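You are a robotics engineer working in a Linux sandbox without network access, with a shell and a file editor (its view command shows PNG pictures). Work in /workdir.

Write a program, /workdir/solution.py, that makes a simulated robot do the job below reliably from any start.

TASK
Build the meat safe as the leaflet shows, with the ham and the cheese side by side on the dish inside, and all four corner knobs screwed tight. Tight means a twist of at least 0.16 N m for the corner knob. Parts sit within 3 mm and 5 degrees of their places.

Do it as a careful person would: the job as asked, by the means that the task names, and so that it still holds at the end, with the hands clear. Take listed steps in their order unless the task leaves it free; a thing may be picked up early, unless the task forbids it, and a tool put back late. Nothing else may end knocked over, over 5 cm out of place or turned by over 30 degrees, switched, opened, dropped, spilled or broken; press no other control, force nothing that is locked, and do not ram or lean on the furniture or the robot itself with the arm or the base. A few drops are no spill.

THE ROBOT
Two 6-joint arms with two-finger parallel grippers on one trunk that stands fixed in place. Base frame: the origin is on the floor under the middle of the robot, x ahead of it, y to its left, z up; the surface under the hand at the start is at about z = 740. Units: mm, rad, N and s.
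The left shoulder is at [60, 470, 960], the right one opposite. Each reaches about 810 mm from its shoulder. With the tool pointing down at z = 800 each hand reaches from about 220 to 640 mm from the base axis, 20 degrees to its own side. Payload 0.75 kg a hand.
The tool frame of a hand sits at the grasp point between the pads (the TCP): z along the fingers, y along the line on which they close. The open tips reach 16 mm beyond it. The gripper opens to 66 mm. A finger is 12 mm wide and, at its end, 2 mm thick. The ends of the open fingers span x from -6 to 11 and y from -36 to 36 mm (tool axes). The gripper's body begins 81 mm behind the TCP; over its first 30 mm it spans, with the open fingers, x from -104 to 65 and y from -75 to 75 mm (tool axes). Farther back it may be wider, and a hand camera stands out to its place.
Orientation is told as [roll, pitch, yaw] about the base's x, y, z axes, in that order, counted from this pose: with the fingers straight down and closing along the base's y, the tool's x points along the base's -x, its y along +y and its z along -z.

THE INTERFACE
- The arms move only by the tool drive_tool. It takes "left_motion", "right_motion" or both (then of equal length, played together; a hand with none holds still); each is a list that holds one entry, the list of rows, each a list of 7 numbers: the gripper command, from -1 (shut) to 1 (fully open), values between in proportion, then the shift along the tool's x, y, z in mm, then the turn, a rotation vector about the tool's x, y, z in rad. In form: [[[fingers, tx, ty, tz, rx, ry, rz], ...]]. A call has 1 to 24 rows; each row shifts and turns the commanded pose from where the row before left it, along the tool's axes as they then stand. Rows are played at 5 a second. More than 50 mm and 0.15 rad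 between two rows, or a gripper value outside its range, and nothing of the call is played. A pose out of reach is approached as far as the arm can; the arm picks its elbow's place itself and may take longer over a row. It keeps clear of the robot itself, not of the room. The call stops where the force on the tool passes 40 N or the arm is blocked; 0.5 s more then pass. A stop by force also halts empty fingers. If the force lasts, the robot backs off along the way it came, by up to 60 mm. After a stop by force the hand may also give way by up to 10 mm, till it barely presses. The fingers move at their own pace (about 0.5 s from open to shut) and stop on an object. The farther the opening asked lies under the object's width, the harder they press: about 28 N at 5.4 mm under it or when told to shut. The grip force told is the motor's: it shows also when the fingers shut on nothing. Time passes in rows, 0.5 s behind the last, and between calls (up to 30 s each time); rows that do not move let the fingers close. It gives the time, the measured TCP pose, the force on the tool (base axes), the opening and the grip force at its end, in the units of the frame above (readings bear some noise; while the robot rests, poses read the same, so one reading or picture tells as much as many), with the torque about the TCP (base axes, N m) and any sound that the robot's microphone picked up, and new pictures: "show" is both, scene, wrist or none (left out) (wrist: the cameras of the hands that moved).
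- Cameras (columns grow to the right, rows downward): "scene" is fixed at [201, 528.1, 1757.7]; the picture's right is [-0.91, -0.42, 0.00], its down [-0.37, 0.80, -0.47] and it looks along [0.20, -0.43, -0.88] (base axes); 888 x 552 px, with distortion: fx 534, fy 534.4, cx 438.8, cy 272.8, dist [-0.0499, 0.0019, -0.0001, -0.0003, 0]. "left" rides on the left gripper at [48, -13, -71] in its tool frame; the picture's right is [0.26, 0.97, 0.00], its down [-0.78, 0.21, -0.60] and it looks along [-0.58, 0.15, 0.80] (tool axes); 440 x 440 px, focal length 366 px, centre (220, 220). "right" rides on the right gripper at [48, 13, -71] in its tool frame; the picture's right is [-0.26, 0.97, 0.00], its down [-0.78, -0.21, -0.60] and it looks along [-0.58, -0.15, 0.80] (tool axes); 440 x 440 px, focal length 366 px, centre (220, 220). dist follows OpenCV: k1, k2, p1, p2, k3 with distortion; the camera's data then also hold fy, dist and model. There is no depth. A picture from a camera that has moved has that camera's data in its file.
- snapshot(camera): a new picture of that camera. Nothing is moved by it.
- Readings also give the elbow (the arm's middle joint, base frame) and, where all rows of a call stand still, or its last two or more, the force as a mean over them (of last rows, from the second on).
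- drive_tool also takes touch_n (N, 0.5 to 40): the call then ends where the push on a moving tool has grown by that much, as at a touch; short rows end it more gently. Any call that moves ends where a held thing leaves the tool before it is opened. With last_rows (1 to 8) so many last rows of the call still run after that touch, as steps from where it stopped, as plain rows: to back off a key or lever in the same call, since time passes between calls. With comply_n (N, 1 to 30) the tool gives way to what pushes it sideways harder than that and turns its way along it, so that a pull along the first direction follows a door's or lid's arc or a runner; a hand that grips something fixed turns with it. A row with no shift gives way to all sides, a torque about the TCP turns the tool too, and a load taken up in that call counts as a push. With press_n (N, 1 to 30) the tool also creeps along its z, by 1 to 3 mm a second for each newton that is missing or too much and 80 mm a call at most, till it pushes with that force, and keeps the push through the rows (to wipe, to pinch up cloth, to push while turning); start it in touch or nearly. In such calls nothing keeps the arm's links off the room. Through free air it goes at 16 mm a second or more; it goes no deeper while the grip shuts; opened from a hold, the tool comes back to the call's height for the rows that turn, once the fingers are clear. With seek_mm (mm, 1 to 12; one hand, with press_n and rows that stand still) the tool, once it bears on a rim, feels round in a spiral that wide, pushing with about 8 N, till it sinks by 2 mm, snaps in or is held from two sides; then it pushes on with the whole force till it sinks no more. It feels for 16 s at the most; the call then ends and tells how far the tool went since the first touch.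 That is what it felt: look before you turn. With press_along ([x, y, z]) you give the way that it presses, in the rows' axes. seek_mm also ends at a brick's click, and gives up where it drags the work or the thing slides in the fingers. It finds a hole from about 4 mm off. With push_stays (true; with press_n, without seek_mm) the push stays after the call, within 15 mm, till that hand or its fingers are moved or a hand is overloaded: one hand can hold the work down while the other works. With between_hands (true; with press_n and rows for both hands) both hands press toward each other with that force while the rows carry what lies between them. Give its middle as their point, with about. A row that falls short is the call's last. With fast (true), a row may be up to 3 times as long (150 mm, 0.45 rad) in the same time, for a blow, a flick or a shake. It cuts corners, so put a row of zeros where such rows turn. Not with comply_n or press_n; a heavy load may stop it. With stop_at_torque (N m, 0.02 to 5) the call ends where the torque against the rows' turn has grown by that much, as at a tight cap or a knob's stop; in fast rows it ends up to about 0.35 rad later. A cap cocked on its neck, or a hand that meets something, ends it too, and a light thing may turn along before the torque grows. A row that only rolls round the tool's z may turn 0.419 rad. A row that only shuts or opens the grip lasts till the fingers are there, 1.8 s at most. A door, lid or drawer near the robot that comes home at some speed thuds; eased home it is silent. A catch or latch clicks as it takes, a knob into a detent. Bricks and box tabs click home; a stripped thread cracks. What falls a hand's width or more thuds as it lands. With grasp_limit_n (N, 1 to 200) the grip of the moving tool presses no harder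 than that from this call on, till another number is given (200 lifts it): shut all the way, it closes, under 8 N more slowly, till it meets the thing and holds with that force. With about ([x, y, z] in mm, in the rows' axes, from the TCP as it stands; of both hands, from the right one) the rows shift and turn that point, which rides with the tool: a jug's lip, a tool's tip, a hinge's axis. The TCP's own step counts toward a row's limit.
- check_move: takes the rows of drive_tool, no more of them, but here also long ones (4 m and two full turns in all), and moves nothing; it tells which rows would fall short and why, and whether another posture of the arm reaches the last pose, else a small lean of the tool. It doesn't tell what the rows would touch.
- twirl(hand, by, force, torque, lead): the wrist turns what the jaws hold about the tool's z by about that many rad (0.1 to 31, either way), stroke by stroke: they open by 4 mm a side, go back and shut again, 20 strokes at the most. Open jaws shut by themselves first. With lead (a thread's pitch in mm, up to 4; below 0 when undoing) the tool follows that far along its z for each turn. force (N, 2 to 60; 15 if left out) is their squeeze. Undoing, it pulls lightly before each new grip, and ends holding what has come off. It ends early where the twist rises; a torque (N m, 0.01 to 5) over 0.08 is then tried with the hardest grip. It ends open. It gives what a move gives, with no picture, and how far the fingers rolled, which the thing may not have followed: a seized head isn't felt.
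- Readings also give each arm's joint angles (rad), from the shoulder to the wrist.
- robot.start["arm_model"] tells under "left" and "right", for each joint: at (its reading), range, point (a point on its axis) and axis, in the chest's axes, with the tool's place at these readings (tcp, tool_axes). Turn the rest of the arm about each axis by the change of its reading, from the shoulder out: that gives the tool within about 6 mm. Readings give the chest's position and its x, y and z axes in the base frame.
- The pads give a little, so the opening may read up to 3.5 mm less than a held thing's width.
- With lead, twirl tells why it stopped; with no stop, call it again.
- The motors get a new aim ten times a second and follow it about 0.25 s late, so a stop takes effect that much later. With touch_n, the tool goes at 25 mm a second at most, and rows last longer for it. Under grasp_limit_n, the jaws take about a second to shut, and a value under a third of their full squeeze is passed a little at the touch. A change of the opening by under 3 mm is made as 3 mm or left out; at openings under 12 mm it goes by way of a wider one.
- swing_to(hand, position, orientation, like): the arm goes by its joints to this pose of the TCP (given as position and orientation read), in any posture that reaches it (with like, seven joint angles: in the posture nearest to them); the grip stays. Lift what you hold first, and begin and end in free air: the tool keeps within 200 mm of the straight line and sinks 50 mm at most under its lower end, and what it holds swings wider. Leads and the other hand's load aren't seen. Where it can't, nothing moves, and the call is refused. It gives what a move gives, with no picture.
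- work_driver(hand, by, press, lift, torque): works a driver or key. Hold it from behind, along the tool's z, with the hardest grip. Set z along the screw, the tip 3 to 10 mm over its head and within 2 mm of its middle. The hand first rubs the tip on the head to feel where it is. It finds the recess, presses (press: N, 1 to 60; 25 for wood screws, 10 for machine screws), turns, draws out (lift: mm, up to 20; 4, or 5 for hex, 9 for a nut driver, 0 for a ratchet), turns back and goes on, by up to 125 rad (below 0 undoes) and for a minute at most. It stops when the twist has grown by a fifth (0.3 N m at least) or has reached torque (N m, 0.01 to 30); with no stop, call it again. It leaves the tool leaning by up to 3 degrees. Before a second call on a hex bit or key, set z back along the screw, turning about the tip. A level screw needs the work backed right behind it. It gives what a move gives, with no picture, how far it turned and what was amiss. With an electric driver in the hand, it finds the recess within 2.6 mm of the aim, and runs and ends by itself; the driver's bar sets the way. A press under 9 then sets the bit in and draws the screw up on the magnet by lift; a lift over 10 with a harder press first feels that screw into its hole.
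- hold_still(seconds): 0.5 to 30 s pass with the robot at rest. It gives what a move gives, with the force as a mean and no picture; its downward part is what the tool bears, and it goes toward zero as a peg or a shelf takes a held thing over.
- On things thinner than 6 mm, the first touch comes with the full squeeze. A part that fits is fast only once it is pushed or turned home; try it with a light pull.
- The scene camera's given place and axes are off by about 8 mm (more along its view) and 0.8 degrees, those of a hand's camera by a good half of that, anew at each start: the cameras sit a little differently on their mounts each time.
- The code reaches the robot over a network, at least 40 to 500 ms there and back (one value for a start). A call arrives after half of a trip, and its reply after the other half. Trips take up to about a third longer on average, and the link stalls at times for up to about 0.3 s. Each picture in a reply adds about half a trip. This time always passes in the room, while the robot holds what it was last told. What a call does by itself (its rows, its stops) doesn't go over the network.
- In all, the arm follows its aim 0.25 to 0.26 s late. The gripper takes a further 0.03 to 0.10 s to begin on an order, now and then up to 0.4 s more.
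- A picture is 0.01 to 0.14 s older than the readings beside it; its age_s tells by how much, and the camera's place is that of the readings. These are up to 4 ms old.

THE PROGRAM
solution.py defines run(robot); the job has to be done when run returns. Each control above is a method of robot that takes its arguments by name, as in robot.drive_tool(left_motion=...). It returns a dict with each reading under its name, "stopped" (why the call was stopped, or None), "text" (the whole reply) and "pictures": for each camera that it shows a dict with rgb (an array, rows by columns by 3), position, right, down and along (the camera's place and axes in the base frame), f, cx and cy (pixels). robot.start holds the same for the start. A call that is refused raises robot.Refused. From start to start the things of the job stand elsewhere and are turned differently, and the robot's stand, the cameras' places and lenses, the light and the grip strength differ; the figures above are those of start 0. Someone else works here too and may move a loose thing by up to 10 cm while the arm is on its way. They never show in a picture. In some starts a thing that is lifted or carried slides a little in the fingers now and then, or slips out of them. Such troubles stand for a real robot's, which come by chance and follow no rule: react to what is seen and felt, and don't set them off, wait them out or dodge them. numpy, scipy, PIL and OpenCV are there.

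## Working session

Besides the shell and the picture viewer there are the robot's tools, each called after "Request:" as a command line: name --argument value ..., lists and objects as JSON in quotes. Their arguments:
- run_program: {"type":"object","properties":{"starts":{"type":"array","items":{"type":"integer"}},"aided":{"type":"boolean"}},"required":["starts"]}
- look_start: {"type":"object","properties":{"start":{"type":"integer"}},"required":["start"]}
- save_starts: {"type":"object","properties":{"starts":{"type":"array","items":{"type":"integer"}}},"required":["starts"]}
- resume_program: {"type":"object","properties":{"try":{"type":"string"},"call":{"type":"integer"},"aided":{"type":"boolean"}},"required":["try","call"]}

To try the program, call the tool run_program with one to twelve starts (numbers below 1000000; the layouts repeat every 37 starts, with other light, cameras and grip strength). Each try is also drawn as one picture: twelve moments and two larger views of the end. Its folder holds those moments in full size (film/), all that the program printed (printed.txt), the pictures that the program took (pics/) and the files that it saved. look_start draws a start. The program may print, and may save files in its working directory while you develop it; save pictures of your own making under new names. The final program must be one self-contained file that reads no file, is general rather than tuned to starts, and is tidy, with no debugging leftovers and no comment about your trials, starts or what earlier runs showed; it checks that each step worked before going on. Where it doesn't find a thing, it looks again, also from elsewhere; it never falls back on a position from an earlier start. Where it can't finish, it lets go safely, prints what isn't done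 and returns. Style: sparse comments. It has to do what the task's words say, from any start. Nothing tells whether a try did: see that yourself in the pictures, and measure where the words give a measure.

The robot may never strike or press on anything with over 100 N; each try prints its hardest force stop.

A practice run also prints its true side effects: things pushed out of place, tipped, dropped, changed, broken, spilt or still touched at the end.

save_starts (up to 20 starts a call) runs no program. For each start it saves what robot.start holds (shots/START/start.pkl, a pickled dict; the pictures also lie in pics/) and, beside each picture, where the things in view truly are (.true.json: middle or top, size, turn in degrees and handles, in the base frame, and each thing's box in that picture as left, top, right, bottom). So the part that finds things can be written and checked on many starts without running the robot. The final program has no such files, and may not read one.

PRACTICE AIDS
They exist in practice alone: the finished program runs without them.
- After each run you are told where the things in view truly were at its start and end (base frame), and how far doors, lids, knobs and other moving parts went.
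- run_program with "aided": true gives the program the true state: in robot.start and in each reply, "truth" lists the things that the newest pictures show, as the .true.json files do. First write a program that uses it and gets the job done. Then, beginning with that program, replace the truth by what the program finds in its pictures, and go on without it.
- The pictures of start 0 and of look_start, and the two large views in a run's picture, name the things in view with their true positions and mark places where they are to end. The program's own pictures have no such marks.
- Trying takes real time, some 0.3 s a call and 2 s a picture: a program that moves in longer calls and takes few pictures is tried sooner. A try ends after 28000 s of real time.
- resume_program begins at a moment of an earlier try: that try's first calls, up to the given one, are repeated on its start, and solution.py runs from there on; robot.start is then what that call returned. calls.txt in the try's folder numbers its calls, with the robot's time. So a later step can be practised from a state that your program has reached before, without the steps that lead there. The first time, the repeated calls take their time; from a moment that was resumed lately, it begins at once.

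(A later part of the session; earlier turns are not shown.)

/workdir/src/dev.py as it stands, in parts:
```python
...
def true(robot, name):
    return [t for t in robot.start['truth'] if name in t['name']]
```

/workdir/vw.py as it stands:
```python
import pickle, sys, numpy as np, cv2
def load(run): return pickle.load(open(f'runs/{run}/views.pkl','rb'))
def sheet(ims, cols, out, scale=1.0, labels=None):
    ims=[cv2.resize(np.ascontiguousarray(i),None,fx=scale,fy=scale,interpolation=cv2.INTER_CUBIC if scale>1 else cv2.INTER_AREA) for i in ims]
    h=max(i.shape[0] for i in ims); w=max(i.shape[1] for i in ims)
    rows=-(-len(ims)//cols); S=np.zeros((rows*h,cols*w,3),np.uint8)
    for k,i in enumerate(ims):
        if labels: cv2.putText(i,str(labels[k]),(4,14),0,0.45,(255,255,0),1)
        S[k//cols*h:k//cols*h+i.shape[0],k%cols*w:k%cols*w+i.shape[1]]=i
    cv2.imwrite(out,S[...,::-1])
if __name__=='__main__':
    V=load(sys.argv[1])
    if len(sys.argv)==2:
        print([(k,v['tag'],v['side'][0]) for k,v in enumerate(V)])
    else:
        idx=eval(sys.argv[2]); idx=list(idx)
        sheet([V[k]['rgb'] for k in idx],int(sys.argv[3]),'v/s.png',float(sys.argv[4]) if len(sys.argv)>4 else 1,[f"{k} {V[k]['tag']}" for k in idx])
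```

```bash
cd /workdir; cat src/10_math.py src/20_arm.py
```

```text
"""Builds the meat safe with both arms. Units: mm, rad, N; poses are 4x4 matrices."""
import itertools

import cv2
import numpy as np
from scipy.optimize import least_squares
from scipy.spatial.transform import Rotation

inv = np.linalg.inv
norm = np.linalg.norm
rad = np.radians
TABLE = 740.0
DOWN = np.diag([-1.0, 1.0, -1.0])


class Failed(Exception):
    """A step could not be done."""


class Stopped(Failed):
    """The robot ended a move early."""


# ---------------------------------------------------------------- geometry

def rot_x(a):
    c, s = np.cos(a), np.sin(a)
    return np.array([[1, 0, 0], [0, c, -s], [0, s, c]])


def rot_y(a):
    c, s = np.cos(a), np.sin(a)
    return np.array([[c, 0, s], [0, 1, 0], [-s, 0, c]])


def rot_z(a):
    c, s = np.cos(a), np.sin(a)
    return np.array([[c, -s, 0], [s, c, 0], [0, 0, 1]])


def pose(p=(0, 0, 0), R=None):
    T = np.eye(4)
    T[:3, 3] = p
    if R is not None:
        T[:3, :3] = R
    return T


def flat(x, y, z, yaw=0.0):
    return pose((x, y, z), rot_z(yaw))


def twist(v):
    return pose(v[:3], cv2.Rodrigues(np.array(v[3:6], float))[0])


def untwist(T):
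    return np.r_[T[:3, 3], Rotation.from_matrix(T[:3, :3]).as_rotvec()]


def apply(T, points):
    return np.asarray(points, float) @ T[:3, :3].T + T[:3, 3]


def shifted(T, d):
    return pose(T[:3, 3] + d, T[:3, :3])


def raised(T, dz):
    return shifted(T, (0, 0, dz))


def blend(A, B, t):
    turn = untwist(inv(A) @ B)[3:]
    return pose(A[:3, 3] * (1 - t) + B[:3, 3] * t, A[:3, :3] @ cv2.Rodrigues(turn * t)[0])


def wrap(a, period=2 * np.pi):
    return (a + period / 2) % period - period / 2


def yaw_of(T):
    return np.arctan2(T[1, 0], T[0, 0])


def lean_of(T):
    return np.arccos(np.clip(T[2, 2], -1, 1))


def hand(p, yaw=0.0, tilt=0.0, roll=0.0):
    """Tool pose: fingers down, then tipped by tilt toward the heading yaw."""
    return pose(p, rot_z(yaw) @ rot_y(-tilt) @ rot_x(roll) @ DOWN)


# ---------------------------------------------------------------- arms

UPPER = np.array([59.55, 0.0, 300.0])
FOREARM = 300.0
TOOL = 199.8
OPEN = 66.0
LOW = np.array([-3.0, -1.7, 0.40, -2.9, 0.22, -2.99])
HIGH = np.array([3.0, 1.16, 3.0, 2.9, 2.14, 2.99])


class Arm:
    """One arm: its calibrated kinematics, and motion that allows for sag and joint friction."""

    def __init__(self, rig, side):
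        self.rig, self.side = rig, side
        model = rig.robot.start["arm_model"][side]
        self.shoulder = np.add(model["point"][1], (0, 0, round(rig.robot.start["chest position"][2])))
        self.sign = np.sign(model["axis"][0][2])
        self.read(rig.robot.start)
        picture = rig.robot.start["pictures"][side]
        self.nominal_mount = inv(self.forward(self.q)) @ camera_pose(picture)
        self.calibrate(np.zeros(17))
        self.sag = np.array([0, -17, -12, 0, 3, 0]) * 1e-3
        self.band = np.array([5, 11.5, 10, 4, 3, 6.5]) * 1e-3
        self.cmd = self.q + self.sag
        self.synced = False
        self.opening = OPEN
        self.held = None

    def calibrate(self, v):
        """v: joint offsets (6), camera mount error (6), shift (3) and tilt (2) of the arm's foot."""
        self.errors = v
        self.mount = self.nominal_mount @ twist(v[6:12])
        self.root = pose(self.shoulder) @ twist(np.r_[v[12:17], 0]) @ pose(-self.shoulder)

    def links(self, q):
        A = rot_z(self.sign * q[0]) @ rot_y(q[1])
        B = A @ rot_y(q[2])
        R = B @ rot_z(self.sign * q[3]) @ rot_y(q[4]) @ rot_z(self.sign * q[5])
        elbow = self.shoulder + A @ UPPER
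        wrist = elbow + B[:, 2] * FOREARM
        return elbow, wrist, pose(wrist + R[:, 2] * TOOL, R)

    def forward(self, q):
        return self.links(q)[2]

    def inverse(self, T):
        w = T[:3, 3] - TOOL * T[:3, 2] - self.shoulder
        upper, kink = norm(UPPER), np.arctan2(UPPER[0], UPPER[2])
        c = (w @ w - upper ** 2 - FOREARM ** 2) / (2 * upper * FOREARM)
        if abs(c) >= 1:
            return None
        bend, waist = np.arccos(c), np.arctan2(w[1], w[0])
        lift = np.arctan2(norm(w[:2]), w[2]) - np.arctan2(FOREARM * np.sin(bend), upper + FOREARM * c)
        M = (rot_z(waist) @ rot_y(lift + bend)).T @ T[:3, :3]
        return np.array([self.sign * waist, lift - kink, bend + kink, self.sign * np.arctan2(M[1, 2], M[0, 2]),
                         np.arccos(np.clip(M[2, 2], -1, 1)), self.sign * np.arctan2(M[2, 1], -M[2, 0])])

    def tool(self, q=None):
        """Where the TCP truly is at the readings q."""
        return self.root @ self.forward((self.q if q is None else q) + self.errors[:6])

    def joints(self, T, margin=0.0):
        """The readings at which the TCP truly is at T, or None if out of reach."""
        q = self.inverse(inv(self.root) @ T)
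        if q is None:
            return None
        q = q - self.errors[:6]
        room = margin * np.array([0, 0.2, 1, 1, 1, 0.7])
        return q if np.all(q > LOW + room) and np.all(q < HIGH - room) else None

    def read(self, reply):
        side = self.side
        q = np.array(reply[side + "_joint angles"])[[0, 1, 3, 4, 5, 6]]
        told = pose(reply[side + "_position"], Rotation.from_euler("xyz", reply[side + "_orientation"]).as_matrix() @ DOWN)
        here = self.forward(q)
        weight = np.array([14, 14, 14, 2500, 2500, 2500])
        J = np.array([untwist(inv(here) @ self.forward(q + 1e-5 * e)) / 1e-5 * weight for e in np.eye(6)]).T
        self.q = q + np.linalg.solve(J.T @ J + 2500 ** 2 * np.eye(6), J.T @ (untwist(inv(here) @ told) * weight))
        self.width = reply[side + "_grip_width"]
        self.force = np.array(reply[side + "_wrist_force"])

    def lose_sync(self):
        self.cmd, self.synced = self.q + self.sag, False

    def sync(self):
        """In free air, makes the commanded pose known again."""
        if not self.synced:
            self.swing(self.q)

    def swing(self, q):
        cmd = q + self.sag
        T = self.forward(cmd)
        angles = Rotation.from_matrix(T[:3, :3] @ DOWN).as_euler("xyz")
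        self.rig.call("swing_to", hand=self.side, position=T[:3, 3].tolist(), orientation=angles.tolist(),
                      like=np.insert(cmd, 2, 0).tolist())
        self.cmd, self.synced = cmd, True

    def play(self, cmds, rest=0, **options):
        """Drives through the commanded joint angles cmds, one row each."""
        grip = 2 * self.opening / OPEN - 1
        rows, T = [], self.forward(self.cmd)
        for cmd in cmds:
            goal = self.forward(cmd)
            step = untwist(inv(T) @ goal)
            parts = int(max(norm(step[:3]) / 49, norm(step[3:]) / 0.148)) + 1
            way = [blend(T, goal, k / parts) for k in range(parts + 1)]
            rows += [[grip] + untwist(inv(a) @ b).tolist() for a, b in zip(way, way[1:])]
            T, self.cmd = goal, cmd
        rows += [[grip] + [0.0] * 6] * rest
        for k in range(0, len(rows), 24):
            reply = self.rig.call("drive_tool", **{self.side + "_motion": [rows[k:k + 24]]}, **options)
            if reply["stopped"]:
                self.lose_sync()
                raise Stopped(f"{self.side} arm stopped: {reply['stopped']}")

    def line(self, q, goal, step):
        """Joint angles along the straight way from q to the pose goal; None if the way leaves the arm's reach."""
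        start = self.tool(q)
        gap = untwist(inv(start) @ goal)
        count = int(max(norm(gap[:3]) / step, norm(gap[3:]) / min(0.13, step / 150))) + 1
        way = [self.joints(blend(start, goal, k / count), -0.04) for k in range(1, count + 1)]
        if any(w is None for w in way) or np.abs(np.diff([q] + way, axis=0)).max() > 0.4:
            return None
        return way

    def follow(self, way, rest=0):
        """Goes through the joint angles of way, leading each joint by its friction."""
        cmds, last = [], self.q
        lead = np.clip(self.cmd - self.q - self.sag, -self.band, self.band)
        for q in way:
            lead = np.clip(lead + 4 * (q - last), -self.band, self.band)
            cmds.append(q + self.sag + lead)
            last = q
        self.play(cmds, rest)
        if self.synced and norm(self.tool()[:3, 3] - self.tool(last)[:3, 3]) < 14:
            miss = np.clip(self.cmd - self.q - self.sag - lead, -0.01, 0.01) * (np.abs(lead) > 0.95 * self.band)
            self.sag = self.sag + 0.2 * miss
            self.band = np.clip(self.band + 0.06 * miss * np.sign(lead), 0.001, 0.03)

    def move(self, *goals, step=25.0, rest=0):
        """Straight moves, step mm a row."""
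        way = [self.q]
        for goal in goals:
            part = self.line(way[-1], goal, step)
            if part is None:
                raise Failed(f"{self.side} arm cannot reach {goal[:3, 3].round()}")
            way += part
        self.follow(way[1:], rest)

    def nudge(self, goal):
        """One small closed-loop step: joints that must move are first taken through their dead band."""
        target = self.joints(goal, -0.05)
        if target is None:
            raise Failed(f"{self.side} arm cannot reach {goal[:3, 3].round()}")
        error = target - self.q
        way = np.sign(error)
        lead = way * np.maximum(way * (self.cmd - self.q - self.sag), 0.75 * self.band)
        needed = np.abs(error) > np.array([0.25, 0.4, 0.5, 1.0, 0.8, 2.0]) * 1e-3
        self.play([np.where(needed, target + self.sag + lead, self.cmd)])

    def miss(self, goal, tip):
        """Shift and turn (base axes) that the point tip of the tool still lacks."""
        T = self.tool()
        return apply(goal, tip) - apply(T, tip), untwist(pose(R=goal[:3, :3] @ T[:3, :3].T))[3:]

    def settle(self, goal, tip=(0, 0, 0), across=0.5, height=1.0, angle=0.012, tries=10):
        for _ in range(tries):
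            shift, turn = self.miss(goal, tip)
            if norm(shift[:2]) < across and abs(shift[2]) < height and norm(turn) < angle:
                return True
            self.nudge(goal)
        return False

    def jaws(self, opening, force=200, rest=2):
        self.opening = float(np.clip(opening, 0, OPEN))
        self.play([], rest, grasp_limit_n=force)


class Rig:
    """The robot with its two arms."""

    def __init__(self, robot):
        self.robot = robot
        self.left, self.right = self.arms = [Arm(self, side) for side in ("left", "right")]

    def call(self, control, **arguments):
        reply = getattr(self.robot, control)(**arguments)
        for arm in self.arms:
            if arm.side + "_position" in reply:
                arm.read(reply)
                if arm.held:
                    arm.held.T = arm.tool() @ arm.held.grip
        return reply

    def other(self, arm):
        return self.right if arm is self.left else self.left

    def look(self, arm):
        return View(self.call("snapshot", camera=arm.side)["pictures"][arm.side], arm)


def camera_pose(picture):
    u, _, vt = np.linalg.svd(np.array([picture["right"], picture["down"], picture["along"]], float).T)
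    return pose(picture["position"], u @ vt)
```

```bash
cd /workdir; cat src/30_vision.py src/40_parts.py src/50_calib.py src/dev.py off.py
```

```text
# ---------------------------------------------------------------- seeing

BRIGHT = np.array([0.45, 0.45, 0.1])
UP = np.array([0.0, 0.0, 1.0])
FINGER = np.array([(x, y, z) for z, half, thick in ((17, 7, 4), (-30, 18, 22), (-62, 26, 34))
                   for x in (-half, half) for y in (-1, thick)], float)
PALM = np.array(list(itertools.product((-45, 45), (-75, 75), (-62, -150))), float)


class Shape:
    """Sample points on a part's edges, and boxes for what it hides.

    An edge point has a place, a direction, the normals of its two faces and a flag for when both faces show:
    1 the first is the brighter, 0 either may be, -1 no edge is seen. tint is the colour that the part has more of
    than its surroundings; pure parts are seen by that colour alone.
    """

    def __init__(self, tint, pure=False, top=None):
        self.tint, self.pure = np.array(tint, float), pure
        self.top = self.tint if top is None else top
        self.edges = np.zeros((0, 13))
        self.boxes = []
        self.drums = []

    def line(self, a, b, first, second, crease, step=4.0, trim=1.0):
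        a, b = np.array(a, float), np.array(b, float)
        length = norm(b - a)
        count = max(1, round((length - 2 * trim) / step))
        t = trim + (np.arange(count) + 0.5) / count * (length - 2 * trim)
        d = (b - a) / length
        rows = np.hstack([a + t[:, None] * d, np.tile(np.r_[d, first, second, crease], (count, 1))])
        self.edges = np.vstack([self.edges, rows])

    def rim(self, outline, z, facing=1, crease=1, step=4.0, trim=1.0):
        """outline runs anticlockwise round solid material, clockwise round a hole."""
        for a, b in zip(outline, np.roll(outline, -1, 0)):
            out = np.array([b[1] - a[1], a[0] - b[0], 0]) / norm(b - a)
            self.line((*a, z), (*b, z), facing * UP, out, crease, step, trim)

    def uprights(self, outline, low, high, crease=0, step=6.0):
        for before, a, after in zip(np.roll(outline, 1, 0), outline, np.roll(outline, -1, 0)):
            faces = [np.array([d[1], -d[0], 0]) / norm(d) for d in (a - before, after - a)]
            self.line((*a, low), (*a, high), *faces, crease, step)

    def box(self, low, high):
        self.boxes.append((np.array(low, float), np.array(high, float)))

    def drum(self, radius, low, high, x=0.0, y=0.0):
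        """An upright cylinder, whose outline depends on where it is seen from."""
        self.drums.append((x, y, radius, low, high))

    def seen_from(self, eye):
        rows = [self.edges]
        for x, y, radius, low, high in self.drums:
            away = eye[:2] - (x, y)
            if norm(away) > 1.5 * radius:
                for side in (-1, 1):
                    a = np.arctan2(away[1], away[0]) + side * np.arccos(radius / norm(away))
                    out = np.array([np.cos(a), np.sin(a), 0])
                    front = side * np.array([out[1], -out[0], 0])
                    for z in np.linspace(low, high, max(3, int((high - low) / 2))):
                        rows.append([np.r_[(x, y, z) + radius * out, UP, front, out - 0.3 * front, -1]])
        return np.vstack(rows)


def rectangle(half_x, half_y, x=0.0, y=0.0):
    return np.array([(1, -1), (1, 1), (-1, 1), (-1, -1)]) * (half_x, half_y) + (x, y)


def circle(radius, count=16, x=0.0, y=0.0):
    a = np.arange(count) * 2 * np.pi / count
    return np.c_[np.cos(a), np.sin(a)] * radius / np.cos(np.pi / count) + (x, y)


class Thing:
    def __init__(self, name, shape, T=None):
        self.name, self.shape, self.T = name, shape, T
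        self.grip = None


class View:
    """A hand camera's picture with the camera's calibrated pose."""

    def __init__(self, picture, arm):
        self.rgb, self.arm, self.q = picture["rgb"], arm, arm.q.copy()
        self.f, self.centre = picture["f"], np.array([picture["cx"], picture["cy"]]) - 0.5
        self.size = np.array(self.rgb.shape[1::-1])
        self.image = cv2.GaussianBlur(self.rgb.astype(np.float32), (0, 0), 0.7)
        self.T = arm.tool() @ arm.mount
        self.free = free_pixels(self, [(a.tool(), a.width) for a in arm.rig.arms])

    def project(self, points, T=None):
        local = apply(inv(self.T if T is None else T), points)
        return local[..., :2] / np.maximum(local[..., 2:], 1) * self.f + self.centre, local

    def shows(self, uv):
        inside = np.all((uv > 3) & (uv < self.size - 4), axis=-1)
        at = np.clip(uv + 0.5, 0, self.size - 1).astype(int)
        return inside & self.free[at[..., 1], at[..., 0]]

    def on_plane(self, uv, z):
        rays = np.c_[(np.atleast_2d(uv) - self.centre) / self.f, np.ones(len(np.atleast_2d(uv)))] @ self.T[:3, :3].T
        return self.T[:3, 3] + rays * (z - self.T[2, 3]) / np.minimum(rays[:, 2:], -1e-3)


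def free_pixels(view, hands):
    """The pixels that no gripper covers."""
    mask = np.ones(view.size[::-1], np.uint8)
    for T, width in hands:
        parts = [(FINGER + (0, width / 2, 0)) * (1, side, 1) for side in (-1, 1)]
        if norm(T[:3, 3] - view.T[:3, 3]) > 110:
            parts.append(PALM)
        for part in parts:
            uv, local = view.project(apply(T, part))
            if local[:, 2].max() > 5:
                hull = cv2.convexHull(np.clip(uv, -2e4, 2e4).astype(np.int32))
                cv2.fillConvexPoly(mask, hull, 0)
    return mask > 0


def hidden(points, eye, things):
    out = np.zeros(len(points), bool)
    for thing in things:
        if thing.T is None or not thing.shape.boxes:
            continue
        back = inv(thing.T)
        start = apply(back, points)
        ray = apply(back, eye) - start
        ray[np.abs(ray) < 1e-9] = 1e-9
        for low, high in thing.shape.boxes:
            a, b = (low + 0.35 - start) / ray, (high - 0.35 - start) / ray
            enter, leave = np.minimum(a, b).max(1), np.maximum(a, b).min(1)
            out |= (enter < leave) & (leave > 0) & (enter < 1)
    return out


def outline(view, thing, T, camera, things=()):
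    """The edge points of thing at T that face the camera: places on it, pixels, normals and expected colour steps."""
    eye = apply(inv(T), camera[:3, 3])
    E = thing.shape.seen_from(eye)
    sight = eye - E[:, :3]
    sight /= norm(sight, axis=1)[:, None]
    a, b = (sight * E[:, 6:9]).sum(1), (sight * E[:, 9:12]).sum(1)
    crease = (a > 0) & (b > 0)
    keep = (np.maximum(a, b) > 0.04) & ~(crease & (E[:, 12] < 0))
    keep[keep] = ~hidden(apply(T, E[keep, :3]), camera[:3, 3], things)
    E, a, crease = E[keep], a[keep], crease[keep]
    uv = view.project(apply(T, E[:, :3]), camera)[0]
    along = view.project(apply(T, E[:, :3] + 0.1 * E[:, 3:6]), camera)[0] - uv
    normal = along[:, ::-1] * (1, -1) / (norm(along, axis=1)[:, None] + 1e-12)
    face, edge = np.where(a[:, None] > 0, E[:, 6:9], E[:, 9:12]), np.where(a[:, None] > 0, E[:, 9:12], E[:, 6:9])
    into = (edge * face).sum(1)[:, None] * face - edge
    inward = view.project(apply(T, E[:, :3] + 0.1 * into), camera)[0] - uv
    normal *= np.where((inward * normal).sum(1) < 0, -1, 1)[:, None]
    want = np.where(face[:, 2:] > 0.9, thing.shape.top, thing.shape.tint)
    want = np.where(crease[:, None], E[:, 12:] * BRIGHT, want)
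    return E[:, :3], uv, normal, want


def find_edges(view, uv, normal, want, pure, reach):
    """Looks along each normal for the likeliest edge; gives its offset in pixels and its contrast."""
    t = np.arange(-reach - 1.5, reach + 1.6, 0.5)
    profile = 0
    for k in (-1.2, 0, 1.2):
        grid = ((uv + k * normal[:, ::-1] * (1, -1))[:, None] + t[:, None] * normal[:, None]).astype(np.float32)
        profile = profile + cv2.remap(view.image, grid, None, cv2.INTER_LINEAR, borderMode=cv2.BORDER_REPLICATE) / 3
    step = profile[:, 4:] - profile[:, :-4]
    level = (profile[:, 4:] + profile[:, :-4]) / 2 + 20
    t = t[2:-2]
    agree = (step / level * want[:, None]).sum(2)
    size = norm(step, axis=2)
    contrast = size / level.mean(2) / 1.73
    if pure:
        size = contrast = np.where(np.abs(want.sum(1, keepdims=True)) < 0.5, agree, contrast)
    peak = np.zeros(size.shape, bool)
    peak[:, 1:-1] = (size[:, 1:-1] >= size[:, :-2]) & (size[:, 1:-1] > size[:, 2:])
    contrast = np.clip(contrast, 0, 0.3) * peak * np.where(agree < -0.01, 0.15, 1)
    j = np.clip((contrast * np.exp(-(t / reach) ** 2)).argmax(1), 1, len(t) - 2)
    i = np.arange(len(uv))
    a, b, c = size[i, j - 1], size[i, j], size[i, j + 1]
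    return t[j] + 0.5 * np.clip(0.5 * (a - c) / np.minimum(a - 2 * b + c, -1e-9), -1, 1), contrast[i, j]


class Freedom:
    """Lets things move together: sigma is how far, along and about the axes of frame."""

    def __init__(self, things, sigma, frame=None):
        self.things = list(things)
        self.frame = (self.things[0].T if frame is None else frame).copy()
        self.sigma = np.maximum(np.array(sigma, float), [1e-3] * 3 + [1e-6] * 3)
        self.x = np.zeros(6)
        self.spread = self.sigma

    def motion(self):
        return self.frame @ twist(self.x) @ inv(self.frame)


def resting(things, shift, turn, frame=None, height=0.3):
    return Freedom(things, (shift, shift, height, 0, 0, turn), frame)


STEADY = (0.3, 0.3, 0.3, 1e-3, 1e-3, 1e-3)
FINE = (4, 3, 2.5, 2)
WIDE = (10, 7, 5, 3.5, 2.5, 2)


def fit(views, freedoms, world, reaches=FINE, camera=STEADY):
    """Moves the freed things till their edges lie on those in the views; gives each one's share of edges found."""
    things = list(dict.fromkeys(t for f in freedoms for t in f.things))
    world = list(dict.fromkeys(list(world) + things))
    first = {t: t.T.copy() for t in things}
    eyes = [Freedom([], camera, v.T) for v in views]
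    blocks = list(freedoms) + eyes
    prior = np.concatenate([b.sigma for b in blocks]) ** -2

    def place():
        for t in things:
            t.T = first[t]
            for f in reversed(freedoms):
                if t in f.things:
                    t.T = f.motion() @ t.T

    for reach in reaches:
        matches, shown = [], dict.fromkeys(things, 0)
        for view, eye in zip(views, eyes):
            for t in things:
                points, uv, normal, want = outline(view, t, t.T, eye.frame @ twist(eye.x), world)
                ok = view.shows(uv + reach * normal) & view.shows(uv - reach * normal)
                if not ok.any():
                    continue
                points, uv, normal = points[ok], uv[ok], normal[ok]
                offset, contrast = find_edges(view, uv, normal, want[ok], t.shape.pure, reach)
                shown[t] += len(points)
                ok = contrast > 0.035
                matches.append((view, eye, t, points[ok], normal[ok], (uv + offset[:, None] * normal)[ok],
                                np.minimum(contrast[ok] / 0.15, 1)))
        for _ in range(4):
            x = np.concatenate([b.x for b in blocks])
            H, g, found = np.diag(prior), prior * x, dict.fromkeys(things, 0)
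            for view, eye, t, points, normal, target, trust in matches:
                C = eye.frame @ twist(eye.x)
                X = apply(t.T, points)
                uv, local = view.project(X, C)
                r = ((uv - target) * normal).sum(1)
                slope = np.c_[normal, -(normal * local[:, :2]).sum(1) / local[:, 2]] * view.f / local[:, 2:] @ C[:3, :3].T
                J = np.zeros((len(r), len(x)))
                for k, b in enumerate(blocks):
                    if b is eye or t in b.things:
                        F = b.frame @ twist(b.x)
                        part = np.c_[slope @ b.frame[:3, :3], np.cross(X - F[:3, 3], slope) @ b.frame[:3, :3]]
                        J[:, 6 * k:6 * k + 6] = -part if b is eye else part
                w = trust / (1 + (r / (0.25 * reach)) ** 2) / (0.35 * reach) ** 2
                H += J.T @ (J * w[:, None])
                g += J.T @ (w * r)
                found[t] += (np.abs(r) < 1.1).sum()
            x = x - np.linalg.solve(H, g)
            for k, b in enumerate(blocks):
                b.x = x[6 * k:6 * k + 6]
            place()
    covariance = inv(H)
    for k, b in enumerate(blocks):
        b.covariance = covariance[6 * k:6 * k + 6, 6 * k:6 * k + 6]
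        b.spread = np.sqrt(np.diag(b.covariance))
    for t in things:
        t.found, t.shown = found[t], shown[t]
    return [found[t] / max(shown[t], 12) for t in things]


def scan(views, things, frame, half, yaws, step, world=(), keep=3):
    """Tries the things, as one body, on a level grid round frame; gives the motions that suit the views best."""
    xs, ys = (np.arange(-int(h / step), int(h / step) + 1) * step for h in np.broadcast_to(half, 2))
    grid = np.array([(x, y, 0) for x in xs for y in ys], float)
    scores = np.zeros((len(yaws), len(grid)))
    turns = [pose(frame[:3, 3]) @ pose(R=rot_z(a)) @ pose(-frame[:3, 3]) for a in yaws]
    for view in views:
        blur = np.clip(0.55 * step * view.f / norm(frame[:3, 3] - view.T[:3, 3]), 1.0, 7.0)
        soft = cv2.GaussianBlur(np.log(view.image + 20), (0, 0), blur) * blur * 2.5 / 8
        slopes = np.stack([cv2.Sobel(soft, -1, 1, 0), cv2.Sobel(soft, -1, 0, 1)], 2).reshape(*soft.shape[:2], 6)
        usable = cv2.erode(view.free.astype(np.uint8), np.ones((3, 3)), iterations=int(blur), borderValue=0)
        slopes *= usable[..., None]
        shifts = (grid @ view.T[:3, :3]).astype(np.float32)
        for thing, (k, turn) in itertools.product(things, enumerate(turns)):
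            T = turn @ thing.T
            points, _, normal, want = outline(view, thing, T, view.T, world if len(yaws) == 1 else ())
            pick = np.nonzero(want.any(1))[0]
            pick = pick[::max(1, len(pick) * len(things) // 110)]
            if not len(pick):
                continue
            local = view.project(apply(T, points[pick]))[1].astype(np.float32)[None] + shifts[:, None]
            uv = local[..., :2] / np.maximum(local[..., 2:], 1) * np.float32(view.f) + view.centre.astype(np.float32)
            weights = (normal[pick, :, None] * want[pick, None, :]).reshape(-1, 6).astype(np.float32)
            value = 0
            for channels in (slice(0, 3), slice(3, 6)):
                seen = cv2.remap(np.ascontiguousarray(slopes[..., channels]), uv, None, cv2.INTER_LINEAR)
                value = value + np.einsum("gpc,pc->gp", seen, weights[:, channels])
            scores[k] += np.clip(value / 0.3, -0.7, 1).sum(1)
    best = []
    for _ in range(keep):
        k, j = np.unravel_index(scores.argmax(), scores.shape)
        best.append(pose(grid[j]) @ turns[k])
        near = np.abs(np.arange(len(yaws)) - k) <= 2
        scores[np.ix_(near, norm(grid - grid[j], axis=1) < 3.1 * step)] = -np.inf
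    return best


# ---------------------------------------------------------------- the parts

WOOD = (0.0, 1.5, -1.5)
GREEN = (-1.6, 1.6, 0.0)
RED = (1.5, -1.5, 0.0)
YELLOW = (0.5, 0.7, -1.2)
WHITE = (0.1, 0.3, 0.6)
BASE_TOP = 28.6
POST_HEIGHT = 124.0
TENON = 14.0
STUD = 24.0
BOARD = 12.0
RACK_TOP = 22.0
CORNERS = np.array([(97.0, 72.0), (-97.0, 72.0), (-97.0, -72.0), (97.0, -72.0)])


def base_shape():
    """Origin: middle of the top face, x along its length."""
    s = Shape(WOOD, top=BRIGHT)
    s.rim(rectangle(115, 90), 0, step=6, trim=8)
    for x, y in CORNERS:
        s.rim(rectangle(8.25, 8.25, x, y)[::-1], 0, step=3, trim=1.5)
    s.box((-115, -90, -BASE_TOP), (115, 90, 0))
    return s


def frame_shape():
    """Origin: middle of the top face."""
    s = Shape(WOOD, top=BRIGHT)
    s.rim(rectangle(115, 90), 0, step=6, trim=8)
    s.rim(rectangle(77.7, 52.7)[::-1], 0, step=6, trim=3)
    for x, y in CORNERS:
        s.rim(circle(3.8, 8, x, y)[::-1], 0, trim=0)
    for side in (-1, 1):
        s.box((-115, 71.4 * side - 18.6, -BOARD), (115, 71.4 * side + 18.6, 0))
        s.box((96.4 * side - 18.6, -90, -BOARD), (96.4 * side + 18.6, 90, 0))
    return s


def post_shape():
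    """Origin: middle of the shoulder above the tenon; the grooves face +x and +y."""
    s = Shape(WOOD, top=BRIGHT)
    section = np.array([(13, -13), (13, -4), (6, -4), (6, 4), (13, 4), (13, 13),
                        (4, 13), (4, 6), (-4, 6), (-4, 13), (-13, 13), (-13, -13)], float)
    s.rim(section, POST_HEIGHT, crease=0, step=2.5)
    s.rim(section, 0, facing=-1, crease=-1, step=2.5)
    s.uprights(section, 1, POST_HEIGHT - 1)
    s.rim(rectangle(7.5, 7.5), -TENON, facing=-1, crease=-1, step=2.5, trim=2)
    s.uprights(rectangle(7.5, 7.5), 2 - TENON, 0, step=2.5)
    s.drum(2.9, POST_HEIGHT + 2, POST_HEIGHT + STUD - 2)
    for low, high in (((-13, -13), (6, 6)), ((-13, -13), (13, -4)), ((-13, -13), (-4, 13)), ((4, 4), (13, 13))):
        s.box((*low, 0), (*high, POST_HEIGHT))
    s.box((-7.5, -7.5, -TENON), (7.5, 7.5, 0))
    s.box((-2.4, -2.4, POST_HEIGHT), (2.4, 2.4, POST_HEIGHT + STUD))
    return s


def panel_shape(half, border=14.0):
    """Origin: middle of the lower edge, x along it."""
    s = Shape(GREEN, pure=True)
    s.rim(rectangle(half, 3), POST_HEIGHT, crease=0, step=5)
    s.rim(rectangle(half, 3), 0, facing=-1, crease=-1, step=5)
    s.uprights(rectangle(half, 3), 1, POST_HEIGHT - 1, crease=-1)
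    for z in (0, POST_HEIGHT - border):
        s.box((-half, -3, z), (half, 3, z + border))
    for x in (-half, half - border):
        s.box((x, -3, 0), (x + border, 3, POST_HEIGHT))
    return s


def lid_shape():
    """Origin: middle of the top face."""
    s = Shape(GREEN, pure=True)
    s.rim(rectangle(83, 58), 0, crease=-1, step=5, trim=5)
    s.rim(rectangle(83, 58), -7, facing=-1, crease=-1, step=5, trim=5)
    for x in (-39.7, 39.7):
        s.rim(rectangle(27.7, 42.5, x)[::-1], 0, crease=-1, step=6, trim=3)
    s.box((-83, -58, -7), (83, 58, 0))
    s.box((-77, -52, -14), (77, 52, 0))
    s.box((-9, -9, 0), (9, 9, 24))
    return s


def dish_shape():
    """Origin: middle of the foot."""
    s = Shape(WHITE)
    s.rim(rectangle(75, 50), 17.5, crease=-1, trim=13)
    s.rim(rectangle(74, 49), 0.5, facing=-1, crease=-1, trim=13)
    s.box((-72, -47, 0), (72, 47, 3))
    for side in (-1, 1):
        s.box((-70, 48.5 * side - 1.5, 0), (70, 48.5 * side + 1.5, 18))
        s.box((73.5 * side - 1.5, -45, 0), (73.5 * side + 1.5, 45, 18))
    return s


def round_shape(tint, radius, height, bevel, pure):
    """Origin: middle of the foot."""
    s = Shape(tint, pure)
    count = int(radius) + 8
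    s.rim(circle(radius - 0.4 * bevel, count), height - 0.4 * bevel, crease=-1, step=9, trim=0)
    s.rim(circle(radius - 0.3, count), 0.3, facing=-1, crease=-1, step=9, trim=0)
    s.drum(radius, 1, height - bevel)
    s.box((-0.8 * radius, -0.8 * radius, 0), (0.8 * radius, 0.8 * radius, height))
    return s


def ham_shape():
    """Origin: middle of the foot, y along its length."""
    s = Shape(RED, pure=True)
    s.rim(rectangle(24, 36), 37, crease=-1, trim=6)
    s.rim(rectangle(24, 36), 1, facing=-1, crease=-1, trim=6)
    s.uprights(rectangle(23.5, 35.5), 5, 33, crease=-1)
    s.box((-25, -37, 0), (25, 37, 38))
    return s


# ---------------------------------------------------------------- self-calibration

ERROR_SIZE = np.array([0.015, 0.01, 0.01, 0.06, 0.015, 0.08, 4, 4, 4, 0.006, 0.006, 0.006, 3, 3, 1.5, 0.006, 0.006])


def sighting(view, base, world):
    """The base's pose as the camera sees it, and the weights that this measurement deserves."""
    seen = Thing("base", base.shape, base.T.copy())
    free = Freedom([seen], (20, 20, 20, 0.1, 0.1, 0.1))
    share = fit([view], [free], [t for t in world if t is not base], WIDE, camera=(0,) * 6)[0]
    if share < 0.55 or seen.found < 70:
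        return None
    floor = np.diag(np.array([0.15, 0.15, 0.15, 7e-4, 7e-4, 5e-4]) ** 2)
    return view.arm, view.q, inv(view.T) @ seen.T, np.linalg.cholesky(inv(free.covariance + floor)).T


def solve_calibration(arms, base, sightings):
    """Finds the errors of both arms and the base's place that best explain all sightings."""
    def residuals(v):
        for k, arm in enumerate(arms):
            arm.calibrate(v[17 * k:17 * k + 17] * ERROR_SIZE)
        base.T = flat(v[-3], v[-2], TABLE + BASE_TOP, v[-1] / 100)
        out = [weights @ untwist(inv(base.T) @ arm.tool(q) @ arm.mount @ seen) for arm, q, seen, weights in sightings]
        out = np.array(out)
        size = norm(out, axis=1, keepdims=True)
        return np.r_[(out / (1 + (size / 5) ** 2) ** 0.25).ravel(), v[:-3]]

    start = np.r_[np.concatenate([arm.errors / ERROR_SIZE for arm in arms]), base.T[:2, 3], 100 * yaw_of(base.T)]
    result = least_squares(residuals, start, max_nfev=25)
    return norm(residuals(result.x)[:6 * len(sightings)].reshape(-1, 6), axis=1)


def aimed(arm, target, distance, yaw, tilt, roll=0.0, row=-0.2):
    """A tool pose whose camera sees target from distance, row above or below the picture's middle."""
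    T = hand((0, 0, 0), yaw, tilt, roll)
    C = T @ arm.mount
    return pose(target - C[:3, 3] - C[:3, :3] @ (0, row, 1) * distance / np.hypot(1, row), T[:3, :3])


def calibration_poses(arm, base, count, floor):
    """Views of the base from postures as unlike each other as the arm can take."""
    rng = np.random.default_rng(1)
    options = []
    for _ in range(3000):
        T = aimed(arm, base.T[:3, 3], rng.uniform(290, 400), rng.uniform(-2.6, 2.6), rng.uniform(-0.7, 0.55),
                  rng.uniform(-0.4, 0.4))
        q = arm.joints(T, 0.2)
        if q is not None and (T @ arm.mount)[2, 2] < -0.62 and T[0, 3] > 200 and floor(T):
            options.append(q)
    if len(options) < count:
        raise Failed(f"the {arm.side} arm cannot look at the base")
    options = np.array(options)
    spread = options * (1.5, 0.7, 0.7, 1.2, 1.5, 0.7)
    chosen = [int(norm(spread - spread.mean(0), axis=1).argmin())]
    while len(chosen) < count:
        chosen.append(int(norm(spread[:, None] - spread[chosen], axis=2).min(1).argmax()))
    return sorted(options[chosen], key=lambda q: q[5])


# ---------------------------------------------------------------- dev
import pickle, time, os
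np.set_printoptions(suppress=True, precision=2, linewidth=170)
VIEWS = []
TRUTH = {}
CALLS = [0]
_call = Rig.call
def call(self, control, **a):
    r = _call(self, control, **a)
    CALLS[0] += 1
    self.last = r
    if control == 'snapshot' and r.get('truth'):
        self.truth = r['truth']
    return r
Rig.call = call
_look = Rig.look
def look(self, arm, tag=''):
    v = _look(self, arm)
    VIEWS.append(dict(rgb=v.rgb, T=v.T, side=arm.side, q=arm.q.copy(), tag=tag or getattr(self, 'tag', ''), call=CALLS[0], truth=self.last.get('truth'),
                      hands=[(a.tool(), a.width) for a in self.arms], mount=arm.mount, errors=arm.errors.copy(),
                      things=[(t.name, None if t.T is None else t.T.copy()) for t in getattr(self, 'world', [])]))
    v.index = len(VIEWS) - 1
    return v
Rig.look = look
def dump():
    pickle.dump(VIEWS, open('views.pkl', 'wb'))
def true(robot, name):
    return [t for t in robot.start['truth'] if name in t['name']]
# offline helpers: loads src and wraps saved views
import glob, pickle, sys, numpy as np, cv2
from vw import sheet, load
for f in sorted(glob.glob('src/[1-8]*.py')): exec(compile(open(f).read(), f, 'exec'))
np.set_printoptions(suppress=True, precision=2, linewidth=170)
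def view(d):
    v = View.__new__(View)
    v.rgb, v.q, v.T, v.d = d['rgb'], d['q'], d['T'].copy(), d
    v.f, v.centre, v.size = 365.5, np.array([219.5, 219.5]), np.array([440, 440])
    v.image = cv2.GaussianBlur(v.rgb.astype(np.float32), (0, 0), 0.7)
    v.free = free_pixels(v, d['hands'])
    return v
def views(run): return [view(d) for d in load(run)]
def draw(v, things, world=None, scale=2, crop=None, mask=False, T=None):
    im = cv2.resize(v.rgb, None, fx=scale, fy=scale, interpolation=cv2.INTER_CUBIC)
    if mask:
        for c in cv2.findContours(cv2.resize((~v.free).astype(np.uint8), None, fx=scale, fy=scale), cv2.RETR_LIST, cv2.CHAIN_APPROX_SIMPLE)[0]: cv2.polylines(im, [c], True, (255, 0, 255), 1)
    for t in things:
        if t.T is None: continue
        p, uv, n, w = outline(v, t, t.T, v.T if T is None else T, things if world is None else world)
        for u, ok in zip(uv, v.shows(uv)):
            if ok: cv2.circle(im, tuple(np.round(((u + 0.5) * scale - 0.5) * 16).astype(int)), 14, (0, 255, 255), -1, cv2.LINE_AA, 4)
    if crop is not None:
        x, y, w, h = crop; im = im[int(y * scale):int((y + h) * scale), int(x * scale):int((x + w) * scale)]
    return np.ascontiguousarray(im)
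def around(v, p, half):
    u = v.project(np.array(p, float))[0]
    x, y = np.clip(u - half, 0, 440 - 2 * half).astype(int)
    return (x, y, 2 * half, 2 * half)
def show(T): return f"{T[:3,3].round(1)} yaw {np.degrees(yaw_of(T)):.1f} lean {np.degrees(lean_of(T)):.1f}"
def tri(obs):
    A = np.zeros((3, 3)); b = np.zeros(3)
    for v, uv in obs:
        d = v.T[:3, :3] @ np.r_[(np.array(uv) - v.centre) / v.f, 1]; d /= norm(d)
        P = np.eye(3) - np.outer(d, d); A += P; b += P @ v.T[:3, 3]
    return np.linalg.solve(A, b)
def tr(v, name): return [t for t in v.d['truth'] if name in t['name']]
class FakeRobot:
    def __init__(self, s): self.start = pickle.load(open(f'shots/{s}/start.pkl', 'rb'))
def rigfor(s): return Rig(FakeRobot(s))
def attach(rig, V):
    for v in V:
        v.arm = rig.left if v.d['side'] == 'left' else rig.right
        v.T = v.arm.tool(v.q) @ v.arm.mount
```

View /workdir/start0/pics/000_scene.png

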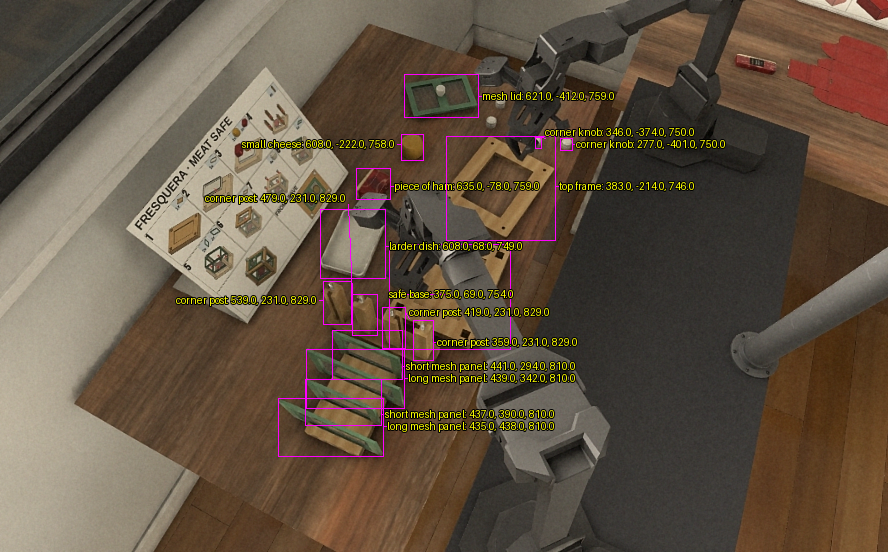

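```bash
cd /workdir; cat lay.py vw.py; cat exp1.py | head -120; python3 -c "
import json
d=json.load(open('shots/0/pics/000_scene.true.json'))
print(json.dumps(d)[:3500])
"; ls shots/0 shots/0/pics
```

```text
import json,pickle,numpy as np
def things(s):
    out=[]
    for c in ['scene','left','right']:
        for t in json.load(open(f'shots/{s}/pics/000_{c}.true.json'))['things']:
            if not any(o['name']==t['name'] and o['centre']==t['centre'] for o in out): out.append(t)
    return out
if __name__=='__main__':
  import collections
  A=collections.defaultdict(list)
  for s in range(37):
    st=pickle.load(open(f'shots/{s}/start.pkl','rb'))
    T=things(s)
    print(s,'cam',st['pictures']['scene']['position'],st['pictures']['scene']['f'],st['pictures']['scene']['rgb'].shape[:2],'sh',st['arm_model']['left']['point'][1],st['arm_model']['right']['point'][1],st['chest position'],'z',T[0]['foot_top_z'], st['pictures']['left']['f'],st['pictures']['right']['f'])
    for t in T: A[t['name']].append(t['centre']+[t['yaw']]+t['size'])
  for k,v in A.items():
    v=np.array(v);print(k,len(v),v.min(0),v.max(0))
import pickle, sys, numpy as np, cv2
def load(run): return pickle.load(open(f'runs/{run}/views.pkl','rb'))
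def sheet(ims, cols, out, scale=1.0, labels=None):
    ims=[cv2.resize(np.ascontiguousarray(i),None,fx=scale,fy=scale,interpolation=cv2.INTER_CUBIC if scale>1 else cv2.INTER_AREA) for i in ims]
    h=max(i.shape[0] for i in ims); w=max(i.shape[1] for i in ims)
    rows=-(-len(ims)//cols); S=np.zeros((rows*h,cols*w,3),np.uint8)
    for k,i in enumerate(ims):
        if labels: cv2.putText(i,str(labels[k]),(4,14),0,0.45,(255,255,0),1)
        S[k//cols*h:k//cols*h+i.shape[0],k%cols*w:k%cols*w+i.shape[1]]=i
    cv2.imwrite(out,S[...,::-1])
if __name__=='__main__':
    V=load(sys.argv[1])
    if len(sys.argv)==2:
        print([(k,v['tag'],v['side'][0]) for k,v in enumerate(V)])
    else:
        idx=eval(sys.argv[2]); idx=list(idx)
        sheet([V[k]['rgb'] for k in idx],int(sys.argv[3]),'v/s.png',float(sys.argv[4]) if len(sys.argv)>4 else 1,[f"{k} {V[k]['tag']}" for k in idx])

def run(robot):
    rig = Rig(robot); L, R = rig.arms
    try:
        b = true(robot, 'base')[0]
        base = Thing('base', base_shape(), flat(b['centre'][0], b['centre'][1], TABLE + BASE_TOP, rad(b['yaw'])))
        park = {L: hand((300, 400, 1040)), R: hand((300, -400, 1040))}
        for a in rig.arms: a.swing(a.joints(park[a]))
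        S = []
        for a in rig.arms:
            t0 = time.time()
            floor = lambda T: T[2, 3] > (975 if T[1, 3] > base.T[1, 3] + 20 else 900)
            for k, q in enumerate(calibration_poses(a, base, 9, floor)):
                a.follow([a.q + (q - a.q) * t for t in np.linspace(0, 1, 2 + int(abs(q - a.q).max() / 0.14))[1:]], 1)
                v = rig.look(a, 'cal')
                c = Thing('b', base.shape, base.T.copy())
                c.T = scan([v], [c], c.T, 50, rad(np.arange(-9, 10, 3)), 5)[0] @ c.T
                s = sighting(v, c, [])
                if s: S.append(s)
                print(a.side, q, s is not None, solve_calibration(rig.arms, base, S)[-9:])
            print(np.degrees(a.errors[:6]), a.errors[6:9], a.errors[12:15], a.sag * 1000, a.band * 1000, base.T[:3, 3], np.degrees(yaw_of(base.T)), time.time() - t0)
            a.follow([a.q + (a.joints(park[a]) - a.q) * t for t in np.linspace(0, 1, 20)[1:]])
        P = true(robot, 'post'); pc = np.mean([p['centre'] for p in P], 0)
        def see(a, target, d, yaw, tilt, tag, roll=0):
            T = aimed(a, np.array(target, float), d, yaw, tilt, roll)
            q = a.joints(T)
            if q is None: print('no', tag); return
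            a.follow([a.q + (q - a.q) * t for t in np.linspace(0, 1, 2 + int(abs(q - a.q).max() / 0.1))[1:]], 1)
            rig.look(a, tag)
        for yaw in (-1.5, -0.7, 0, 0.8, 1.5): see(L, pc + (0, 0, 50), 230, yaw, -0.1, 'posts')
        pn = np.mean([p['centre'] for p in true(robot, 'panel')], 0)
        for yaw in (1.5, 0.7, 0, -0.9): see(L, pn + (0, 0, 30), 290, yaw, -0.1, 'panels')
        for n, d in (('frame', 300), ('knob', 170), ('lid', 240), ('cheese', 200), ('ham', 200)):
            for yaw, tilt in ((0, 0), (0.9, 0.15), (-0.8, -0.1)): see(R, true(robot, n)[0]['centre'], d, yaw, tilt, n)
        R.follow([R.q + (R.joints(park[R]) - R.q) * t for t in np.linspace(0, 1, 20)[1:]])
        L.move(hand((350, 300, 1020)))
        L.move(hand((400, 50, 1020)))
        for yaw, tilt in ((0, 0), (-0.9, 0.15), (-0.5, 0.2)): see(L, true(robot, 'dish')[0]['centre'], 220, yaw, tilt, 'dish')
        L.move(hand((base.T[0, 3] - 40, base.T[1, 3], 860)))
        for w in (45, 26, 6, 0):
            L.jaws(w); rig.look(L, 'fingers')
        L.jaws(66)
        p = P[0]; G = hand((p['centre'][0], p['centre'][1], 872), rad(p['yaw'] + 90))
        L.move(hand((base.T[0, 3] - 40, base.T[1, 3], 960)), raised(G, 80)); L.jaws(44)
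        L.move(raised(G, 10), step=15); rig.look(L, 'pre')
        for k in range(8):
            L.nudge(G); print('nudge', *L.miss(G, (0, 0, 0)), (L.cmd - L.q) * 1000)
        rig.look(L, 'pre')
        L.jaws(0); print(L.width); rig.look(L, 'held')
        for dz in (3, 6, 10, 15, 20):
            L.nudge(raised(G, dz)); print('lift', *L.miss(raised(G, dz), (0, 0, 0)), (L.cmd - L.q) * 1000)
        L.move(raised(G, 60), step=10); rig.look(L, 'held')
        H = hand((base.T[0, 3] - 30, base.T[1, 3] + 10, 950), rad(p['yaw'] + 90))
        L.move(H, step=15); L.settle(H); rig.look(L, 'held')
        for yaw, tilt, d, z in ((1.57, 0.3, 230, 850), (1.0, 0.6, 170, 830), (1.57, 0.7, 150, 830)): see(R, (H[0, 3], H[1, 3], z), d, yaw, tilt, 'obs')
    finally:
        dump()
{"time_s": 0.0, "things": [{"name": "safe base", "centre": [375.0, 69.0, 754.0], "size": [230.0, 180.0, 29.0], "yaw": -88.0, "tilt": 0, "foot_top_z": [740.0, 769.0], "box": [389, 244, 510, 349]}, {"name": "larder dish", "centre": [608.0, 68.0, 749.0], "size": [150.0, 100.0, 18.0], "yaw": -82.0, "tilt": 0, "foot_top_z": [740.0, 758.0], "box": [320, 209, 385, 278]}, {"name": "piece of ham", "centre": [635.0, -78.0, 759.0], "size": [50.0, 74.0, 38.0], "yaw": -5.0, "tilt": 0, "foot_top_z": [740.0, 778.0], "box": [356, 168, 390, 199]}, {"name": "small cheese", "centre": [608.0, -222.0, 758.0], "size": [55.0, 55.0, 36.0], "yaw": -171.0, "tilt": 0, "foot_top_z": [740.0, 776.0], "box": [401, 134, 423, 160]}, {"name": "corner post", "centre": [359.0, 231.0, 829.0], "size": [26.0, 26.0, 162.0], "yaw": -90.0, "tilt": 0, "foot_top_z": [748.0, 910.0], "box": [413, 320, 433, 360]}, {"name": "corner post", "centre": [419.0, 231.0, 829.0], "size": [26.0, 26.0, 162.0], "yaw": -180.0, "tilt": 0, "foot_top_z": [748.0, 910.0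], "box": [382, 307, 405, 348]}, {"name": "corner post", "centre": [479.0, 231.0, 829.0], "size": [26.0, 26.0, 162.0], "yaw": -90.0, "tilt": 0, "foot_top_z": [748.0, 910.0], "box": [352, 294, 377, 335]}, {"name": "corner post", "centre": [539.0, 231.0, 829.0], "size": [26.0, 26.0, 162.0], "yaw": 0.0, "tilt": 0, "foot_top_z": [748.0, 910.0], "box": [323, 281, 351, 324]}, {"name": "long mesh panel", "centre": [435.0, 438.0, 810.0], "size": [180.0, 6.0, 124.0], "yaw": 2.0, "tilt": 0, "foot_top_z": [748.0, 872.0], "box": [278, 398, 383, 456]}, {"name": "short mesh panel", "centre": [437.0, 390.0, 810.0], "size": [130.0, 6.0, 124.0], "yaw": 2.0, "tilt": 0, "foot_top_z": [748.0, 872.0], "box": [305, 379, 381, 425]}, {"name": "long mesh panel", "centre": [439.0, 342.0, 810.0], "size": [180.0, 6.0, 124.0], "yaw": 2.0, "tilt": 0, "foot_top_z": [748.0, 872.0], "box": [306, 349, 404, 408]}, {"name": "short mesh panel", "centre": [441.0, 294.0, 810.0], "size": [130.0, 6.0, 124.0], "yaw": 2.0, "tilt": 0, "foot_top_z": [748.0, 872.0], "box": [332, 330, 402, 379]}, {"name": "top frame", "centre": [383.0, -214.0, 746.0], "size": [230.0, 180.0, 12.0], "yaw": -98.0, "tilt": 0, "foot_top_z": [740.0, 752.0], "box": [446, 136, 555, 240]}, {"name": "mesh lid", "centre": [621.0, -412.0, 759.0], "size": [166.0, 116.0, 38.0], "yaw": 39.0, "tilt": 0, "foot_top_z": [740.0, 778.0], "box": [404, 74, 478, 117]}, {"name": "corner knob", "centre": [346.0, -374.0, 750.0], "size": [25.0, 25.0, 21.0], "yaw": 147.0, "tilt": 0, "foot_top_z": [740.0, 761.0], "box": [535, 137, 541, 148]}, {"name": "corner knob", "centre": [277.0, -401.0, 750.0], "size": [25.0, 25.0, 21.0], "yaw": -40.0, "tilt": 0, "foot_top_z": [740.0, 761.0], "box": [560, 138, 572, 150]}]}
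shots/0:
pics
start.pkl

shots/0/pics:
000_left.json
000_left.png
000_left.true.json
000_right.json
000_right.png
000_right.true.json
000_scene.json
000_scene.png
000_scene.true.json
```

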